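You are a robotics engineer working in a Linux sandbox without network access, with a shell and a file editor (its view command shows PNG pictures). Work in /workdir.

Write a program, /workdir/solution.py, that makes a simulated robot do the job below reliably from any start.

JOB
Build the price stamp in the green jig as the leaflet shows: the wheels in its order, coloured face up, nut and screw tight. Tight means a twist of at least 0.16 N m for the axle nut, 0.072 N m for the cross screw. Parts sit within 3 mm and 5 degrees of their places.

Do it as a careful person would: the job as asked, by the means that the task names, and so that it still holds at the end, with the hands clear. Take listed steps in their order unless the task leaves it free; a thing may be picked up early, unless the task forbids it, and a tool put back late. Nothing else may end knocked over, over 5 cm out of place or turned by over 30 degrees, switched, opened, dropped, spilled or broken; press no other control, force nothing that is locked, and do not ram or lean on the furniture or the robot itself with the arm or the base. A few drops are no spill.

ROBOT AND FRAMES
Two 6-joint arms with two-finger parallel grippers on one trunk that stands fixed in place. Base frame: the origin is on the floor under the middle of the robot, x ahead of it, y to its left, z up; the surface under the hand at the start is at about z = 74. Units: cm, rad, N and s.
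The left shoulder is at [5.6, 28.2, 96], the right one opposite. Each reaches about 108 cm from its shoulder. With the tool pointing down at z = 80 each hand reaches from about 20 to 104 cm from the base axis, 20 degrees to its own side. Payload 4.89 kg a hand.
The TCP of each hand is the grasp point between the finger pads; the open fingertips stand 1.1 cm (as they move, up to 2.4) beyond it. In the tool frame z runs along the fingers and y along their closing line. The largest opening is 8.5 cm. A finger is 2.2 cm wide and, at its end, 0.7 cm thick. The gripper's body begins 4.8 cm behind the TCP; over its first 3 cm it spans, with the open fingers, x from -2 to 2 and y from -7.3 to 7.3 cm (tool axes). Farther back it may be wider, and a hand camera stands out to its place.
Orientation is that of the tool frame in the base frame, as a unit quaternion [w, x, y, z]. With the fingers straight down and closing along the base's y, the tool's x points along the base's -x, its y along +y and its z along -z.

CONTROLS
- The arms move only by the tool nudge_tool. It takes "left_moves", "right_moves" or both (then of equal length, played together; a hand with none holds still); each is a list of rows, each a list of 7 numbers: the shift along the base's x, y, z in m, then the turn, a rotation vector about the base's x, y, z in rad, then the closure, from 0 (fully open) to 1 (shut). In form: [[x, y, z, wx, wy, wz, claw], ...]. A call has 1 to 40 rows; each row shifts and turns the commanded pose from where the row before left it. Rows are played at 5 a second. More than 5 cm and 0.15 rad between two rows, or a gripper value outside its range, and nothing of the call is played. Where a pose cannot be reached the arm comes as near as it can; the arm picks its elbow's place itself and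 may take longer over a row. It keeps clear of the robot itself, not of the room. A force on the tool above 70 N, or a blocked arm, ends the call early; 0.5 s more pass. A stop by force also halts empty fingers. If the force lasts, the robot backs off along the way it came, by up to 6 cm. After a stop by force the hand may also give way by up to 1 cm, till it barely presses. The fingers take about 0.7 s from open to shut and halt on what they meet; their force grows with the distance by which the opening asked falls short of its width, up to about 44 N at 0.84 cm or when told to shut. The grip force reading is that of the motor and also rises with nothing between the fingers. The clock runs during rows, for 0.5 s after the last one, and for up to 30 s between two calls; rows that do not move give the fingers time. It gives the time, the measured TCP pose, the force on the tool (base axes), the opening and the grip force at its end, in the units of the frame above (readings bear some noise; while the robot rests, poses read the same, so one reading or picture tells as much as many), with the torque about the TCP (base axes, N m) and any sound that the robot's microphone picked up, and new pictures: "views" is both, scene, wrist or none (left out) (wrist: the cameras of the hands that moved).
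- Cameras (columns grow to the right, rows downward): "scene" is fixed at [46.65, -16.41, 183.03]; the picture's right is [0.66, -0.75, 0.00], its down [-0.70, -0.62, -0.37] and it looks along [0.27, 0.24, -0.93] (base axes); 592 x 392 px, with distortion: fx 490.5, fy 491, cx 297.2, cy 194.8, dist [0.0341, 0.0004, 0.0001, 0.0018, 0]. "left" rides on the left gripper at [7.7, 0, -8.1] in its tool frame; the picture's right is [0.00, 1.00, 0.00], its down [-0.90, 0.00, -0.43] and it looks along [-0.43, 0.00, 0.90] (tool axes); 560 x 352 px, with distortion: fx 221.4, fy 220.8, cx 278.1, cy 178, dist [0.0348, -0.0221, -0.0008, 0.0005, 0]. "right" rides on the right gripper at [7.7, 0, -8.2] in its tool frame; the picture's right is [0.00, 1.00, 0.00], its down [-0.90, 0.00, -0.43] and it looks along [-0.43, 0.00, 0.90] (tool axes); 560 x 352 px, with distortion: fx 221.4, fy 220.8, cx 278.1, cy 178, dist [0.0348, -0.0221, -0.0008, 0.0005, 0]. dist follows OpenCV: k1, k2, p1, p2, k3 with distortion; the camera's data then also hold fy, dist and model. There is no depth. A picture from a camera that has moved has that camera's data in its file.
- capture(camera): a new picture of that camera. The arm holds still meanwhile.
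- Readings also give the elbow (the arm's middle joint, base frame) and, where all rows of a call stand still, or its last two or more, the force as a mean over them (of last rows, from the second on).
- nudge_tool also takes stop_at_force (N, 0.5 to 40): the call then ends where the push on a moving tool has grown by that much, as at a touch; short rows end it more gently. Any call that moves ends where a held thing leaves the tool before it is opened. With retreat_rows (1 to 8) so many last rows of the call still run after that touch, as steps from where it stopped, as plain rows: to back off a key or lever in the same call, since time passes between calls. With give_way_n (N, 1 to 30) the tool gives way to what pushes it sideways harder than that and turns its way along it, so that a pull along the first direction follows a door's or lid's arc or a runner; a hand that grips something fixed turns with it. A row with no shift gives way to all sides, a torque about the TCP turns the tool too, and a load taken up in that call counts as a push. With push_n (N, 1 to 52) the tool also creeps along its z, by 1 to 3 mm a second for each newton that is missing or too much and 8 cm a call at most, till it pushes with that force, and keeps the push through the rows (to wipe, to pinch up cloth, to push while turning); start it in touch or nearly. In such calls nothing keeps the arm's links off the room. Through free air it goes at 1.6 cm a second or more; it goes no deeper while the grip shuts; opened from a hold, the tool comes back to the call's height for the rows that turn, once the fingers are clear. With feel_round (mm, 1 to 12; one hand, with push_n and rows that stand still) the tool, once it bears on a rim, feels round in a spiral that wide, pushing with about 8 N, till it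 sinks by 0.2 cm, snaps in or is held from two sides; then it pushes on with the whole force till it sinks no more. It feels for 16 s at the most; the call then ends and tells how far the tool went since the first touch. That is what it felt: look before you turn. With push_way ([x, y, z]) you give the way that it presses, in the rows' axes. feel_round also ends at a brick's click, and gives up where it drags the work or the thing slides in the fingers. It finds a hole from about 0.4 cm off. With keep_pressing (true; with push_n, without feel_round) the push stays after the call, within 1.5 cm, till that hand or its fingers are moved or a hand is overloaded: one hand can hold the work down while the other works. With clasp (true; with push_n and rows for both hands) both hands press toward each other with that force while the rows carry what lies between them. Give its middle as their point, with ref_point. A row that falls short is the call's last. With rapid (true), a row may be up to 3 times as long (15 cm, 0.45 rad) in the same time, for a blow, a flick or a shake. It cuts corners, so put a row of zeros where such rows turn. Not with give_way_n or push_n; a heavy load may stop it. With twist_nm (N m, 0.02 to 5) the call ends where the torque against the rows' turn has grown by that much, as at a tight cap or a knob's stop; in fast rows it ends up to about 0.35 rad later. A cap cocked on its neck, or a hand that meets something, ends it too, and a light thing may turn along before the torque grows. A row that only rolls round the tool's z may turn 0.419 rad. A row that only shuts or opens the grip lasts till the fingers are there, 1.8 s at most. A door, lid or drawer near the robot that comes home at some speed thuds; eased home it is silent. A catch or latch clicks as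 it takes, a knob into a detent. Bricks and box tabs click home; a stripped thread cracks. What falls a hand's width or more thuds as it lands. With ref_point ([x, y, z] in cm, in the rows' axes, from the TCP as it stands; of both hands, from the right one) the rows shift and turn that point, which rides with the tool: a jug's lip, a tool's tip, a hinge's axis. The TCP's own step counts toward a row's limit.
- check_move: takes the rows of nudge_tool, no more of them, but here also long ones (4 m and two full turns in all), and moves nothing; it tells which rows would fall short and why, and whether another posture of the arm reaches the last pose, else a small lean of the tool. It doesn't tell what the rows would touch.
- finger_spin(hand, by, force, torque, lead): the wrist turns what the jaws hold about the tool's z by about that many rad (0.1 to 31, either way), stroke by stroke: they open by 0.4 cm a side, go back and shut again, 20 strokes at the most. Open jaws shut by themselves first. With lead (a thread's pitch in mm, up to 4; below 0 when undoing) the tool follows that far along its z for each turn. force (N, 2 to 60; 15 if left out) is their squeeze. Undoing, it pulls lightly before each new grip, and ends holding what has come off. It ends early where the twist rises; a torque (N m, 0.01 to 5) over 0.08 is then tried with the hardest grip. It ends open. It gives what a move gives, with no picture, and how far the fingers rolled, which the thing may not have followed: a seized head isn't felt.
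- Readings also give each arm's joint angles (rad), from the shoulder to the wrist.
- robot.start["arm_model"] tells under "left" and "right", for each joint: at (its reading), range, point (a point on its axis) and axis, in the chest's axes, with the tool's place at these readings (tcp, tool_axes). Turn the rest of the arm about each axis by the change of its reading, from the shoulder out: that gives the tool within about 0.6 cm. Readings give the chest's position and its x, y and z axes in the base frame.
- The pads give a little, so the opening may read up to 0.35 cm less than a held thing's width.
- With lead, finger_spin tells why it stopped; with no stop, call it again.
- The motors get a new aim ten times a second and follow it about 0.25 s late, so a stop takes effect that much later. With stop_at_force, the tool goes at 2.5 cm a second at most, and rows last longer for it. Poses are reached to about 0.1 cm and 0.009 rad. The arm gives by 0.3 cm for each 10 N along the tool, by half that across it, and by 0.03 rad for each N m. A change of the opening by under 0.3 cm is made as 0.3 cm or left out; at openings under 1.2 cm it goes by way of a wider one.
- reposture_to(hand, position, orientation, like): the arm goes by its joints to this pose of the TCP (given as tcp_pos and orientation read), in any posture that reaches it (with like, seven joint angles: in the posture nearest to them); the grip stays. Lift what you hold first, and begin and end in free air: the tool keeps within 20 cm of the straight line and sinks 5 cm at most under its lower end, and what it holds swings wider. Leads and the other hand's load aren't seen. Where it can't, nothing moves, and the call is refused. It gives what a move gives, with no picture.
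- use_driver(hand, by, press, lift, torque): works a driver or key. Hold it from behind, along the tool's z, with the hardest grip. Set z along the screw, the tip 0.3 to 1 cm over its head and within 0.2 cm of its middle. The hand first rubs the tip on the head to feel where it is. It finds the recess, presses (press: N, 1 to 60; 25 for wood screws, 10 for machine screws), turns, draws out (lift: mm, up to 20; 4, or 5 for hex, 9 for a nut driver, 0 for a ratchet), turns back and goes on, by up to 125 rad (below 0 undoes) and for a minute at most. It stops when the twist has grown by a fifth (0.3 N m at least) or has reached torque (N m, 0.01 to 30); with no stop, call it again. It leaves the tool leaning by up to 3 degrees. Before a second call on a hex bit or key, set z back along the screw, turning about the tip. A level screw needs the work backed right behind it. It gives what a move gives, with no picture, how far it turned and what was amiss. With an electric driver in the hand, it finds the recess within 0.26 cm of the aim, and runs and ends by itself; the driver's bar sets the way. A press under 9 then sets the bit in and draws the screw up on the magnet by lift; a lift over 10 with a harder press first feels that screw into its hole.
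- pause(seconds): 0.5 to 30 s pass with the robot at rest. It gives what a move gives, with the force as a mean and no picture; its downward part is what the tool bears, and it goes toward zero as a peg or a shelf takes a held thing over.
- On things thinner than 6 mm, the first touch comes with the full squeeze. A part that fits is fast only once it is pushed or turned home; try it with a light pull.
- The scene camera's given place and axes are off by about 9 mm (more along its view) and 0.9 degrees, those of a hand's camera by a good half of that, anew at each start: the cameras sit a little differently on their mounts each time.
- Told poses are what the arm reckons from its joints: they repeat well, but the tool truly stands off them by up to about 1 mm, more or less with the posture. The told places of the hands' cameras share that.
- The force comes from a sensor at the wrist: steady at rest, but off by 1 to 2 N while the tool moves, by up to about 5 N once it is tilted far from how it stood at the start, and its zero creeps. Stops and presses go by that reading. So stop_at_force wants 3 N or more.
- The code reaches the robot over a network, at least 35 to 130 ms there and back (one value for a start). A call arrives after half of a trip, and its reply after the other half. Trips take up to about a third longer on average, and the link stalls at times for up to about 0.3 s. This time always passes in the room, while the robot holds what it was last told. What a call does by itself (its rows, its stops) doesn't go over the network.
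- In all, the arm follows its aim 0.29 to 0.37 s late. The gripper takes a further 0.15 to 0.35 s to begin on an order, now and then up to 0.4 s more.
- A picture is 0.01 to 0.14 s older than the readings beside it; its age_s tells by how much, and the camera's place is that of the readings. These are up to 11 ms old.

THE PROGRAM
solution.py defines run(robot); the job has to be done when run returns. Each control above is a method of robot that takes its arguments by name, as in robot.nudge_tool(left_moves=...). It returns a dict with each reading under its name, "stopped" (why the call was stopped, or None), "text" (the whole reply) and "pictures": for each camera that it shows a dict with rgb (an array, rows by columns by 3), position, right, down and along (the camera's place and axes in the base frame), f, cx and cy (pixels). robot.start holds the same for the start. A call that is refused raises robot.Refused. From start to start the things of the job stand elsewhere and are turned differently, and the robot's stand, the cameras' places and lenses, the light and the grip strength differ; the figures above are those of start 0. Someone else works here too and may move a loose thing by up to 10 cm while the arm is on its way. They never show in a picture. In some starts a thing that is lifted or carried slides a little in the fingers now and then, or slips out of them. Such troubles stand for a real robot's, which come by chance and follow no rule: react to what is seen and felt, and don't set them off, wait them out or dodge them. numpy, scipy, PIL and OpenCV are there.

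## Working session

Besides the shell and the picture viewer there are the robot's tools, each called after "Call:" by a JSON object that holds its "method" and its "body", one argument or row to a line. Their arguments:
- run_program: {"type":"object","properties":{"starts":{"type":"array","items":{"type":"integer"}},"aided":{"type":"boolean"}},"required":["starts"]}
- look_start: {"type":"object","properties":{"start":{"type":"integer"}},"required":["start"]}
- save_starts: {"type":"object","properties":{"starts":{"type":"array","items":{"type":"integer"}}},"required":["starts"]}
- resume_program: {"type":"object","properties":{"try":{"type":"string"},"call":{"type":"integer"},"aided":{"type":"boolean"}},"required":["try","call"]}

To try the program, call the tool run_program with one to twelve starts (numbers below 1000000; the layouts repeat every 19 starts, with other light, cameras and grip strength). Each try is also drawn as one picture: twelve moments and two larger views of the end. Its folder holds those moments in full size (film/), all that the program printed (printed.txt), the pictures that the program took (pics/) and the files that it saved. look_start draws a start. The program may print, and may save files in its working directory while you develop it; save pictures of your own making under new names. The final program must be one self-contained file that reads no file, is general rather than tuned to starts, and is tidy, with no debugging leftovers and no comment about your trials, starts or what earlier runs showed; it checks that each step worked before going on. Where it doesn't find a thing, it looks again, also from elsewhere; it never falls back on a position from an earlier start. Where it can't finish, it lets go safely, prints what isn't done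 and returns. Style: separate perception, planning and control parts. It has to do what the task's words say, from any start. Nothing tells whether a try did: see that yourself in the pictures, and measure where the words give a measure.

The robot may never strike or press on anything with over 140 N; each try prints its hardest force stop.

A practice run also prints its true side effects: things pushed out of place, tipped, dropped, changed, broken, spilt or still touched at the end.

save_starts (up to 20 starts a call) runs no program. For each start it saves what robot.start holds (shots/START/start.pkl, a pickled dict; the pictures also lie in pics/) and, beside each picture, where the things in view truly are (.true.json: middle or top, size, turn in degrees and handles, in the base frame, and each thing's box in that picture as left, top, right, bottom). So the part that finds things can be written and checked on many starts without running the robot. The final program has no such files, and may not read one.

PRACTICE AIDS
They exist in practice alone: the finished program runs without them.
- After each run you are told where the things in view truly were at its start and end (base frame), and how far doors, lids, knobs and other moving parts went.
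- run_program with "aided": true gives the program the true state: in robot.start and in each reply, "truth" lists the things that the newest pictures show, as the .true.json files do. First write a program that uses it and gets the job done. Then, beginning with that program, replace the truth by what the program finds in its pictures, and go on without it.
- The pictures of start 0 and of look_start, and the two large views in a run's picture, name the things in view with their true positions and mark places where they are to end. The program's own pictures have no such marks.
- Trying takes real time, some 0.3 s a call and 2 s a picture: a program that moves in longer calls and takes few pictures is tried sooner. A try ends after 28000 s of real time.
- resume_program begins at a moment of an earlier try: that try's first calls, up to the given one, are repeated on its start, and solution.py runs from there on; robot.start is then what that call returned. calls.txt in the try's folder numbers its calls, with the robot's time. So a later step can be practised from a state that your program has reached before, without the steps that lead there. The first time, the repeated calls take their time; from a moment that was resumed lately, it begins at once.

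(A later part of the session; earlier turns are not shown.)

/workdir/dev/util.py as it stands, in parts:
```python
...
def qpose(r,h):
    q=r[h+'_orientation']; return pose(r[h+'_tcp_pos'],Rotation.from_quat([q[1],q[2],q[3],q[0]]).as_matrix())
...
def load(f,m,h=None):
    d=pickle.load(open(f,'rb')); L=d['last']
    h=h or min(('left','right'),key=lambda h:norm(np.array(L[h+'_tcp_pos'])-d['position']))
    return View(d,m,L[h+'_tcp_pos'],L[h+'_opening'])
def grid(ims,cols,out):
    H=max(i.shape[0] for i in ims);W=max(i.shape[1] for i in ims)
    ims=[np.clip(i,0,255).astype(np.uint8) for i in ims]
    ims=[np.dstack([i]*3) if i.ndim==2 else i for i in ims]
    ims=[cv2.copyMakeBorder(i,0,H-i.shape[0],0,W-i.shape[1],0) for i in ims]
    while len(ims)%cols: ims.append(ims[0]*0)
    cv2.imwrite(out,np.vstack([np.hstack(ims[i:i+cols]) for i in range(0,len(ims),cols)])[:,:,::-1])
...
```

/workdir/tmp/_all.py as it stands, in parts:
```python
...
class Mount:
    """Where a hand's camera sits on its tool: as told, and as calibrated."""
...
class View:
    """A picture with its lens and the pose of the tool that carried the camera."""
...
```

Call:
{"method": "run_program", "body": {
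  "starts": [1,2,3,4,5,6,7,8,9,10],
  "aided": true
}}

```text
start 1: the program ran to its end; ended at 116 s after 74 calls; force stops 0; side effects: none; picture: runs/014_start1/film.png
truly, at the start (base frame, cm): axle plate middle [74.8, -13.3, 78.7], turned -76.0 degrees; handle block middle [54.1, 2.8, 76.5], turned -123.0 degrees; cover plate middle [69.3, -8.6, 75.5], turned -91.0 degrees; type wheel middle [84.0, 12.5, 74.4], turned 117.0 degrees; spacer middle [81.4, 44.2, 75.5], turned -90.0 degrees; type wheel middle [100.1, 37.2, 74.4], turned 114.0 degrees; spacer middle [81.4, 38.4, 75.5], turned -90.0 degrees; type wheel middle [64.8, 12.6, 74.4], turned -137.0 degrees; spacer middle [81.4, 32.6, 75.5], turned -90.0 degrees; type wheel middle [66.5, 34.4, 74.9], turned -14.0 degrees; spacer middle [81.4, 26.8, 75.5], turned -90.0 degrees; type wheel middle [80.2, 56.9, 74.4], turned -114.0 degrees; axle nut middle [80.3, -33.6, 74.7], turned -59.0 degrees; cross screw middle [59.2, -32.3, 74.3], turned 126.0 degrees; stubby screwdriver middle [69.1, -20.1, 76.1], turned -91.0 degrees; frame tray middle [75.7, -15.3, 75.1], turned -91.0 degrees
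truly, at the end (base frame, cm): axle plate middle [74.8, -13.3, 78.7], turned -76.0 degrees; handle block middle [54.1, 2.8, 76.5], turned -123.0 degrees; type wheel middle [84.0, 12.5, 74.4], turned 117.0 degrees; spacer middle [81.4, 44.2, 75.5], turned -90.0 degrees; type wheel middle [100.1, 37.2, 74.4], turned 114.0 degrees; spacer middle [81.4, 38.4, 75.5], turned -90.0 degrees; type wheel middle [64.8, 12.6, 74.4], turned -137.0 degrees; spacer middle [81.4, 32.6, 75.5], turned -90.0 degrees; type wheel middle [66.5, 34.4, 74.9], turned -14.0 degrees; spacer middle [81.4, 26.8, 75.5], turned -90.0 degrees; type wheel middle [80.2, 56.9, 74.4], turned -114.0 degrees; axle nut middle [80.3, -33.6, 74.7], turned -59.0 degrees; cross screw middle [59.2, -32.3, 74.3], turned 126.0 degrees; letter s block middle [67.0, -47.9, 75.7], turned -94.0 degrees; stubby screwdriver middle [69.1, -20.1, 76.1], turned -91.0 degrees; type wheel tray middle [73.8, 35.5, 74.8], turned -90.0 degrees
[74.4 14.1] [23.6, 24.0]

start 2: the program ran to its end; ended at 108 s after 74 calls; force stops 0; side effects: none; picture: runs/014_start2/film.png
truly, at the start (base frame, cm): axle plate middle [65.0, -15.8, 78.7], turned -78.0 degrees; handle block middle [75.6, 14.8, 76.9], turned -148.0 degrees; cover plate middle [58.8, -16.8, 75.5], turned -78.0 degrees; type wheel middle [62.5, 33.2, 74.9], turned 91.0 degrees; spacer middle [76.4, 44.2, 75.5], turned -90.0 degrees; type wheel middle [44.2, 24.1, 74.4], turned 119.0 degrees; spacer middle [76.4, 38.4, 75.5], turned -90.0 degrees; type wheel middle [51.8, 14.4, 74.4], turned -161.0 degrees; spacer middle [76.4, 32.6, 75.5], turned -90.0 degrees; type wheel middle [60.3, 16.1, 74.4], turned -137.0 degrees;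 spacer middle [76.4, 26.8, 75.5], turned -90.0 degrees; type wheel middle [81.8, 56.7, 74.4], turned -13.0 degrees; axle nut middle [60.9, 1.8, 74.7], turned 110.0 degrees; cross screw middle [93.0, -16.5, 74.4], turned -12.0 degrees; stubby screwdriver middle [61.1, -28.1, 76.1], turned -78.0 degrees; frame tray middle [66.5, -21.8, 75.1], turned -78.0 degrees
truly, at the end (base frame, cm): axle plate middle [65.0, -15.8, 78.7], turned -78.0 degrees; handle block middle [75.6, 14.8, 76.9], turned -148.0 degrees; cover plate middle [58.8, -16.8, 75.5], turned -78.0 degrees; type wheel middle [62.5, 33.2, 74.9], turned 91.0 degrees; spacer middle [76.4, 44.2, 75.5], turned -90.0 degrees; type wheel middle [44.2, 24.1, 74.4], turned 119.0 degrees; spacer middle [76.4, 38.4, 75.5], turned -90.0 degrees; type wheel middle [51.8, 14.4, 74.4], turned -161.0 degrees; spacer middle [76.4, 32.6, 75.5], turned -90.0 degrees; type wheel middle [60.3, 16.1, 74.4], turned -137.0 degrees; spacer middle [76.4, 26.8, 75.5], turned -90.0 degrees; type wheel middle [81.8, 56.7, 74.4], turned -13.0 degrees; axle nut middle [60.9, 1.8, 74.7], turned 110.0 degrees; cross screw middle [93.0, -16.5, 74.4], turned -12.0 degrees; stubby screwdriver middle [61.1, -28.1, 76.1], turned -78.0 degrees; letter s block middle [62.0, -47.9, 75.7], turned -94.0 degrees
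[70.  13.2] [21.6, 21.6]

start 3: the program ran to its end; ended at 109 s after 74 calls; force stops 0; side effects: none; picture: runs/014_start3/film.png
truly, at the start (base frame, cm): axle plate middle [54.9, -10.2, 78.2], turned -164.0 degrees; handle block middle [73.6, -28.7, 77.0], turned -119.0 degrees; cover plate middle [63.5, -16.6, 75.5], turned -92.0 degrees; type wheel middle [86.1, 39.3, 74.4], turned -48.0 degrees; spacer middle [73.6, 44.0, 75.5], turned -89.0 degrees; type wheel middle [74.7, 20.1, 74.4], turned -73.0 degrees; spacer middle [73.7, 38.2, 75.5], turned -89.0 degrees; type wheel middle [51.7, -1.1, 74.4], turned 88.0 degrees; spacer middle [73.8, 32.4, 75.5], turned -89.0 degrees; type wheel middle [59.8, 1.5, 74.4], turned -148.0 degrees; spacer middle [73.9, 26.6, 75.5], turned -89.0 degrees; type wheel middle [52.4, 9.5, 74.4], turned -82.0 degrees; axle nut middle [65.9, -41.8, 74.7], turned -29.0 degrees; cross screw middle [67.1, -27.8, 74.8], turned -111.0 degrees; stubby screwdriver middle [63.1, -28.1, 76.1], turned -92.0 degrees; type wheel tray middle [66.2, 35.2, 74.8], turned -89.0 degrees
truly, at the end (base frame, cm): axle plate middle [54.9, -10.2, 78.2], turned -164.0 degrees; handle block middle [73.6, -28.7, 77.0], turned -119.0 degrees; cover plate middle [63.5, -16.6, 75.5], turned -92.0 degrees; type wheel middle [86.1, 39.3, 74.4], turned -48.0 degrees; spacer middle [73.6, 44.0, 75.5], turned -89.0 degrees; type wheel middle [74.7, 20.1, 74.4], turned -73.0 degrees; spacer middle [73.7, 38.2, 75.5], turned -89.0 degrees; type wheel middle [51.7, -1.1, 74.4], turned 88.0 degrees; spacer middle [73.8, 32.4, 75.5], turned -89.0 degrees; type wheel middle [59.8, 1.5, 74.4], turned -148.0 degrees; spacer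 middle [73.9, 26.6, 75.5], turned -89.0 degrees; type wheel middle [52.4, 9.5, 74.4], turned -82.0 degrees; axle nut middle [65.9, -41.8, 74.7], turned -29.0 degrees; cross screw middle [67.1, -27.8, 74.8], turned -111.0 degrees; stubby screwdriver middle [63.1, -28.1, 76.1], turned -92.0 degrees; type wheel tray middle [66.2, 35.2, 74.8], turned -89.0 degrees
[69.9  8.9] [26.6, 26.8]

start 4: the program ran to its end; ended at 105 s after 74 calls; force stops 0; side effects: none; picture: runs/014_start4/film.png
truly, at the start (base frame, cm): axle plate middle [83.4, -7.4, 78.2], turned -171.0 degrees; handle block middle [88.6, -41.4, 76.5], turned -157.0 degrees; cover plate middle [67.3, -16.0, 75.5], turned -90.0 degrees; type wheel middle [56.4, 2.5, 74.4], turned -20.0 degrees; spacer middle [81.4, 39.2, 75.5], turned -90.0 degrees; type wheel middle [60.0, 31.8, 74.4], turned -67.0 degrees; spacer middle [81.4, 33.4, 75.5], turned -90.0 degrees; type wheel middle [95.9, 39.6, 74.4], turned 175.0 degrees; spacer middle [81.4, 27.6, 75.5], turned -90.0 degrees; type wheel middle [82.8, 49.1, 74.4], turned -124.0 degrees; spacer middle [81.4, 21.8, 75.5], turned -90.0 degrees; type wheel middle [54.8, 38.3, 74.4], turned -83.0 degrees; axle nut middle [58.1, -11.2, 74.7], turned -156.0 degrees; cross screw middle [90.6, -24.9, 74.4], turned -159.0 degrees; stubby screwdriver middle [67.3, -27.5, 76.1], turned -90.0 degrees; type wheel tray middle [73.8, 30.5, 74.8], turned -90.0 degrees
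truly, at the end (base frame, cm): axle plate middle [83.4, -7.4, 78.2], turned -171.0 degrees; handle block middle [88.6, -41.4, 76.5], turned -157.0 degrees; cover plate middle [67.3, -16.0, 75.5], turned -90.0 degrees; type wheel middle [56.4, 2.5, 74.4], turned -20.0 degrees; spacer middle [81.4, 39.2, 75.5], turned -90.0 degrees; type wheel middle [60.0, 31.8, 74.4], turned -67.0 degrees; spacer middle [81.4, 33.4, 75.5], turned -90.0 degrees; type wheel middle [95.9, 39.6, 74.4], turned 175.0 degrees; spacer middle [81.4, 27.6, 75.5], turned -90.0 degrees; type wheel middle [82.8, 49.1, 74.4], turned -124.0 degrees; spacer middle [81.4, 21.8, 75.5], turned -90.0 degrees; type wheel middle [54.8, 38.3, 74.4], turned -83.0 degrees; axle nut middle [58.1, -11.2, 74.7], turned -156.0 degrees; cross screw middle [90.6, -24.9, 74.4], turned -159.0 degrees; stubby screwdriver middle [67.3, -27.5, 76.1], turned -90.0 degrees; letter s block middle [67.0, -52.9, 75.7], turned -94.0 degrees
[74.9  7.8] [31.9, 28.9]

start 5: the program ran to its end; ended at 111 s after 74 calls; force stops 0; side effects: none; picture: runs/014_start5/film.png
truly, at the start (base frame, cm): axle plate middle [78.4, -5.3, 78.2], turned -30.0 degrees; handle block middle [60.1, -1.1, 76.5], turned -71.0 degrees; cover plate middle [56.6, -18.8, 75.5], turned -90.0 degrees; type wheel middle [70.2, 26.5, 74.9], turned -92.0 degrees; spacer middle [77.4, 34.9, 75.5], turned -92.0 degrees; type wheel middle [71.4, 49.6, 74.4], turned -158.0 degrees; spacer middle [77.1, 29.1, 75.5], turned -92.0 degrees; type wheel middle [45.9, 17.1, 74.4], turned 89.0 degrees; spacer middle [76.9, 23.4, 75.5], turned -92.0 degrees; type wheel middle [66.0, 34.0, 74.9], turned 87.0 degrees; spacer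 middle [76.7, 17.6, 75.5], turned -92.0 degrees; type wheel middle [81.8, 45.8, 74.4], turned -119.0 degrees; axle nut middle [69.1, -36.9, 75.2], turned -88.0 degrees; cross screw middle [77.9, -30.0, 74.4], turned -50.0 degrees; frame tray middle [63.1, -25.3, 75.1], turned -90.0 degrees; stubby screwdriver middle [56.5, -30.3, 76.1], turned -90.0 degrees
truly, at the end (base frame, cm): handle block middle [60.1, -1.1, 76.5], turned -71.0 degrees; cover plate middle [56.6, -18.8, 75.5], turned -90.0 degrees; type wheel middle [70.2, 26.5, 74.9], turned -92.0 degrees; spacer middle [77.4, 34.9, 75.5], turned -92.0 degrees; type wheel middle [71.4, 49.6, 74.4], turned -158.0 degrees; spacer middle [77.1, 29.1, 75.5], turned -92.0 degrees; type wheel middle [45.9, 17.1, 74.4], turned 89.0 degrees; spacer middle [76.9, 23.4, 75.5], turned -92.0 degrees; type wheel middle [66.0, 34.0, 74.9], turned 87.0 degrees; spacer middle [76.7, 17.6, 75.5], turned -92.0 degrees; type wheel middle [81.8, 45.8, 74.4], turned -119.0 degrees; axle nut middle [69.1, -36.9, 75.2], turned -88.0 degrees; cross screw middle [77.9, -30.0, 74.4], turned -50.0 degrees; stubby screwdriver middle [56.5, -30.3, 76.1], turned -90.0 degrees; frame tray middle [63.1, -25.3, 75.1], turned -90.0 degrees; letter s block middle [62.0, -52.9, 75.7], turned -94.0 degrees
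[70.1  8. ] [26.1, 27.0]

start 6: the program ran to its end; ended at 113 s after 74 calls; force stops 0; side effects: none; picture: runs/014_start6/film.png
truly, at the start (base frame, cm): axle plate middle [66.1, -22.8, 78.7], turned 76.0 degrees; handle block middle [60.0, -3.3, 76.9], turned -19.0 degrees; cover plate middle [58.6, -21.7, 75.5], turned -92.0 degrees; type wheel middle [72.5, 7.5, 74.4], turned -36.0 degrees; spacer middle [71.4, 34.2, 75.5], turned -90.0 degrees; type wheel middle [50.7, 4.5, 74.4], turned 115.0 degrees; spacer middle [71.4, 28.4, 75.5], turned -90.0 degrees; type wheel middle [91.2, 31.8, 74.4], turned 105.0 degrees; spacer middle [71.4, 22.6, 75.5], turned -90.0 degrees; type wheel middle [42.0, 8.8, 74.4], turned 120.0 degrees; spacer middle [71.4, 16.8, 75.5], turned -90.0 degrees; type wheel middle [83.5, 40.7, 74.4], turned 40.0 degrees; axle nut middle [45.7, -6.8, 74.7], turned 61.0 degrees; cross screw middle [66.5, -47.1, 74.3], turned 167.0 degrees; type wheel tray middle [63.8, 25.5, 74.8], turned -90.0 degrees; stubby screwdriver middle [58.3, -33.2, 76.1], turned -92.0 degrees
truly, at the end (base frame, cm): axle plate middle [66.1, -22.8, 78.7], turned 76.0 degrees; handle block middle [60.0, -3.3, 76.9], turned -19.0 degrees; cover plate middle [58.6, -21.7, 75.5], turned -92.0 degrees; type wheel middle [72.5, 7.5, 74.4], turned -36.0 degrees; spacer middle [71.4, 34.2, 75.5], turned -90.0 degrees; type wheel middle [50.7, 4.5, 74.4], turned 115.0 degrees; spacer middle [71.4, 28.4, 75.5], turned -90.0 degrees; type wheel middle [91.2, 31.8, 74.4], turned 105.0 degrees; spacer middle [71.4, 22.6, 75.5], turned -90.0 degrees; type wheel middle [42.0, 8.8, 74.4], turned 120.0 degrees; spacer middle [71.4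, 16.8, 75.5], turned -90.0 degrees; type wheel middle [83.5, 40.7, 74.4], turned 40.0 degrees; axle nut middle [45.7, -6.8, 74.7], turned 61.0 degrees; cross screw middle [66.5, -47.1, 74.3], turned 167.0 degrees; stubby screwdriver middle [58.3, -33.2, 76.1], turned -92.0 degrees; type wheel tray middle [63.8, 25.5, 74.8], turned -90.0 degrees
[64.8  3.8] [26.3, 25.5]

start 7: the program ran to its end; ended at 107 s after 74 calls; force stops 0; side effects: none; picture: runs/014_start7/film.png
truly, at the start (base frame, cm): axle plate middle [76.0, -16.6, 78.7], turned -14.0 degrees; handle block middle [57.0, -15.3, 76.9], turned -74.0 degrees; cover plate middle [62.8, -17.0, 75.5], turned -93.0 degrees; type wheel middle [72.4, 29.1, 74.9], turned 108.0 degrees; spacer middle [81.9, 36.7, 75.5], turned -85.0 degrees; type wheel middle [85.0, -0.1, 74.4], turned -97.0 degrees; spacer middle [82.4, 31.0, 75.5], turned -85.0 degrees; type wheel middle [76.5, 17.7, 74.9], turned 15.0 degrees; spacer middle [82.9, 25.2, 75.5], turned -85.0 degrees; type wheel middle [65.1, -2.2, 74.4], turned 105.0 degrees; spacer middle [83.5, 19.4, 75.5], turned -85.0 degrees; type wheel middle [65.1, 7.5, 74.4], turned -146.0 degrees; axle nut middle [75.8, -28.8, 75.2], turned -43.0 degrees; cross screw middle [61.9, -45.0, 74.3], turned 129.0 degrees; stubby screwdriver middle [62.1, -28.5, 76.1], turned -93.0 degrees; frame tray middle [68.9, -23.9, 75.1], turned -93.0 degrees
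truly, at the end (base frame, cm): axle plate middle [76.0, -16.6, 78.7], turned -14.0 degrees; handle block middle [57.0, -15.3, 76.9], turned -74.0 degrees; cover plate middle [62.8, -17.0, 75.5], turned -93.0 degrees; type wheel middle [72.4, 29.1, 74.9], turned 108.0 degrees; spacer middle [81.9, 36.7, 75.5], turned -85.0 degrees; type wheel middle [85.0, -0.1, 74.4], turned -97.0 degrees; spacer middle [82.4, 31.0, 75.5], turned -85.0 degrees; type wheel middle [76.5, 17.7, 74.9], turned 15.0 degrees; spacer middle [82.9, 25.2, 75.5], turned -85.0 degrees; type wheel middle [65.1, -2.2, 74.4], turned 105.0 degrees; spacer middle [83.5, 19.4, 75.5], turned -85.0 degrees; type wheel middle [65.1, 7.5, 74.4], turned -146.0 degrees; axle nut middle [75.8, -28.8, 75.2], turned -43.0 degrees; cross screw middle [61.9, -45.0, 74.3], turned 129.0 degrees; stubby screwdriver middle [62.1, -28.5, 76.1], turned -93.0 degrees; frame tray middle [68.9, -23.9, 75.1], turned -93.0 degrees
[75.6  3.7] [34.2, 36.3]

start 8: the program ran to its end; ended at 117 s after 74 calls; force stops 0; side effects: none; picture: runs/014_start8/film.png
truly, at the start (base frame, cm): axle plate middle [74.5, -14.7, 78.2], turned -169.0 degrees; handle block middle [56.2, -25.8, 77.5], turned 22.0 degrees; cover plate middle [46.1, -24.0, 75.5], turned -80.0 degrees; type wheel middle [55.8, 0.8, 74.4], turned -51.0 degrees; spacer middle [61.2, 33.2, 75.5], turned -90.0 degrees; type wheel middle [68.7, 38.0, 74.4], turned 41.0 degrees; spacer middle [61.2, 27.4, 75.5], turned -90.0 degrees; type wheel middle [45.6, 4.1, 74.4], turned -48.0 degrees; spacer middle [61.1, 21.6, 75.5], turned -90.0 degrees; type wheel middle [45.7, 21.7, 74.9], turned 29.0 degrees; spacer middle [61.1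, 15.8, 75.5], turned -90.0 degrees; type wheel middle [73.7, -1.7, 74.4], turned 87.0 degrees; axle nut middle [52.3, -5.6, 74.7], turned -129.0 degrees; cross screw middle [60.5, -20.3, 74.8], turned -85.0 degrees; frame tray middle [53.7, -29.3, 75.1], turned -80.0 degrees; stubby screwdriver middle [48.1, -35.3, 76.1], turned -80.0 degrees
truly, at the end (base frame, cm): axle plate middle [74.5, -14.7, 78.2], turned -169.0 degrees; handle block middle [56.2, -25.8, 77.5], turned 22.0 degrees; cover plate middle [46.1, -24.0, 75.5], turned -80.0 degrees; type wheel middle [55.8, 0.8, 74.4], turned -51.0 degrees; spacer middle [61.2, 33.2, 75.5], turned -90.0 degrees; type wheel middle [68.7, 38.0, 74.4], turned 41.0 degrees; spacer middle [61.2, 27.4, 75.5], turned -90.0 degrees; type wheel middle [45.6, 4.1, 74.4], turned -48.0 degrees; spacer middle [61.1, 21.6, 75.5], turned -90.0 degrees; type wheel middle [45.7, 21.7, 74.9], turned 29.0 degrees; spacer middle [61.1, 15.8, 75.5], turned -90.0 degrees; type wheel middle [73.7, -1.7, 74.4], turned 87.0 degrees; axle nut middle [52.3, -5.6, 74.7], turned -129.0 degrees; cross screw middle [60.5, -20.3, 74.8], turned -85.0 degrees; stubby screwdriver middle [48.1, -35.3, 76.1], turned -80.0 degrees; frame tray middle [53.7, -29.3, 75.1], turned -80.0 degrees
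[65.7  3.7] [25.7, 28.1]

start 9: the program ran to its end; ended at 112 s after 74 calls; force stops 0; side effects: none; picture: runs/014_start9/film.png
truly, at the start (base frame, cm): axle plate middle [83.9, -8.2, 78.2], turned 59.0 degrees; handle block middle [82.4, 4.0, 76.5], turned -121.0 degrees; cover plate middle [67.3, -21.0, 75.5], turned -90.0 degrees; type wheel middle [74.3, 20.4, 74.9], turned 97.0 degrees; spacer middle [81.4, 34.2, 75.5], turned -90.0 degrees; type wheel middle [52.4, 30.1, 74.4], turned -61.0 degrees; spacer middle [81.4, 28.4, 75.5], turned -90.0 degrees; type wheel middle [62.6, -9.5, 74.4], turned -109.0 degrees; spacer middle [81.4, 22.6, 75.5], turned -90.0 degrees; type wheel middle [58.0, 5.0, 74.4], turned -134.0 degrees; spacer middle [81.4, 16.8, 75.5], turned -90.0 degrees; type wheel middle [76.4, 45.8, 74.4], turned 40.0 degrees; axle nut middle [94.5, -41.4, 74.7], turned 101.0 degrees; cross screw middle [87.4, -15.3, 74.4], turned 75.0 degrees; stubby screwdriver middle [67.3, -32.5, 76.1], turned -90.0 degrees; type wheel tray middle [73.8, 25.5, 74.8], turned -90.0 degrees
truly, at the end (base frame, cm): axle plate middle [83.9, -8.2, 78.2], turned 59.0 degrees; handle block middle [82.4, 4.0, 76.5], turned -121.0 degrees; cover plate middle [67.3, -21.0, 75.5], turned -90.0 degrees; type wheel middle [74.3, 20.4, 74.9], turned 97.0 degrees; spacer middle [81.4, 34.2, 75.5], turned -90.0 degrees; type wheel middle [52.4, 30.1, 74.4], turned -61.0 degrees; spacer middle [81.4, 28.4, 75.5], turned -90.0 degrees; type wheel middle [62.6, -9.5, 74.4], turned -109.0 degrees; spacer middle [81.4, 22.6, 75.5], turned -90.0 degrees; type wheel middle [58.0, 5.0, 74.4], turned -134.0 degrees; spacer middle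 [81.4, 16.8, 75.5], turned -90.0 degrees; type wheel middle [76.4, 45.8, 74.4], turned 40.0 degrees; axle nut middle [94.5, -41.4, 74.7], turned 101.0 degrees; cross screw middle [87.4, -15.3, 74.4], turned 75.0 degrees; stubby screwdriver middle [67.3, -32.5, 76.1], turned -90.0 degrees; frame tray middle [73.8, -27.5, 75.1], turned -90.0 degrees
[74.1  2.5] [26.0, 18.1]

start 10: the program ran to its end; ended at 109 s after 74 calls; force stops 0; side effects: none; picture: runs/014_start10/film.png
truly, at the start (base frame, cm): axle plate middle [47.9, 4.4, 78.2], turned -94.0 degrees; handle block middle [44.6, -15.6, 76.9], turned -11.0 degrees; cover plate middle [52.3, -15.6, 75.5], turned -80.0 degrees; type wheel middle [55.1, 13.8, 74.4], turned -114.0 degrees; spacer middle [65.1, 43.6, 75.5], turned -111.0 degrees; type wheel middle [45.5, 30.5, 74.9], turned 114.0 degrees; spacer middle [63.1, 38.1, 75.5], turned -111.0 degrees; type wheel middle [52.4, 47.7, 74.9], turned 151.0 degrees; spacer middle [61.0, 32.7, 75.5], turned -111.0 degrees; type wheel middle [56.5, 2.5, 74.4], turned 137.0 degrees; spacer middle [59.0, 27.3, 75.5], turned -111.0 degrees; type wheel middle [54.8, 37.3, 74.9], turned 84.0 degrees; axle nut middle [81.9, -25.2, 74.7], turned 148.0 degrees; cross screw middle [57.0, -19.3, 74.8], turned -168.0 degrees; stubby screwdriver middle [54.3, -26.9, 76.1], turned -80.0 degrees; frame tray middle [59.9, -20.9, 75.1], turned -80.0 degrees
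truly, at the end (base frame, cm): axle plate middle [47.9, 4.4, 78.2], turned -94.0 degrees; handle block middle [44.6, -15.6, 76.9], turned -11.0 degrees; cover plate middle [52.3, -15.6, 75.5], turned -80.0 degrees; type wheel middle [55.1, 13.8, 74.4], turned -114.0 degrees; spacer middle [65.1, 43.6, 75.5], turned -111.0 degrees; type wheel middle [45.5, 30.5, 74.9], turned 114.0 degrees; spacer middle [63.1, 38.1, 75.5], turned -111.0 degrees; type wheel middle [52.4, 47.7, 74.9], turned 151.0 degrees; spacer middle [61.0, 32.7, 75.5], turned -111.0 degrees; type wheel middle [56.5, 2.5, 74.4], turned 137.0 degrees; spacer middle [59.0, 27.3, 75.5], turned -111.0 degrees; type wheel middle [54.8, 37.3, 74.9], turned 84.0 degrees; axle nut middle [81.9, -25.2, 74.7], turned 148.0 degrees; cross screw middle [57.0, -19.3, 74.8], turned -168.0 degrees; stubby screwdriver middle [54.3, -26.9, 76.1], turned -80.0 degrees; type wheel tray middle [54.9, 38.1, 74.8], turned -111.0 degrees
[64.7 12.9] [25.5, 23.7]
```

```bash
cd /workdir && cat >> dev/util.py <<'E'
def run_views(folder,tag='',ms=None):
    s=pickle.load(open(folder+'/start.pkl','rb'))
    ms=ms or {h:Mount(qpose(s,h),s['pictures'][h]) for h in ('left','right')}
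    out=[]
    for f in sorted(glob.glob(folder+'/v[0-9]*_%s*.pkl'%tag)):
        d=pickle.load(open(f,'rb')); h=d['hand']; L=d['last']
        v=View(d,ms[h],L[h+'_tcp_pos'],L[h+'_opening']); v.hand=h; v.truth=d.get('truth') or []; v.tag=os.path.basename(f)[5:-4]; v.file=f; out.append(v)
    return out,ms,s
E
cat > tmp/t16.py <<'E'
exec(open('/workdir/dev/util.py').read())
vs,ms,s=run_views('runs/014_start1')
grid([v.rgb[::-1,::-1]*0+v.rgb for v in vs if v.tag!='cal'],4,'tmp/a.png')
E
python3 tmp/t16.py
```

```text
(no output)
```

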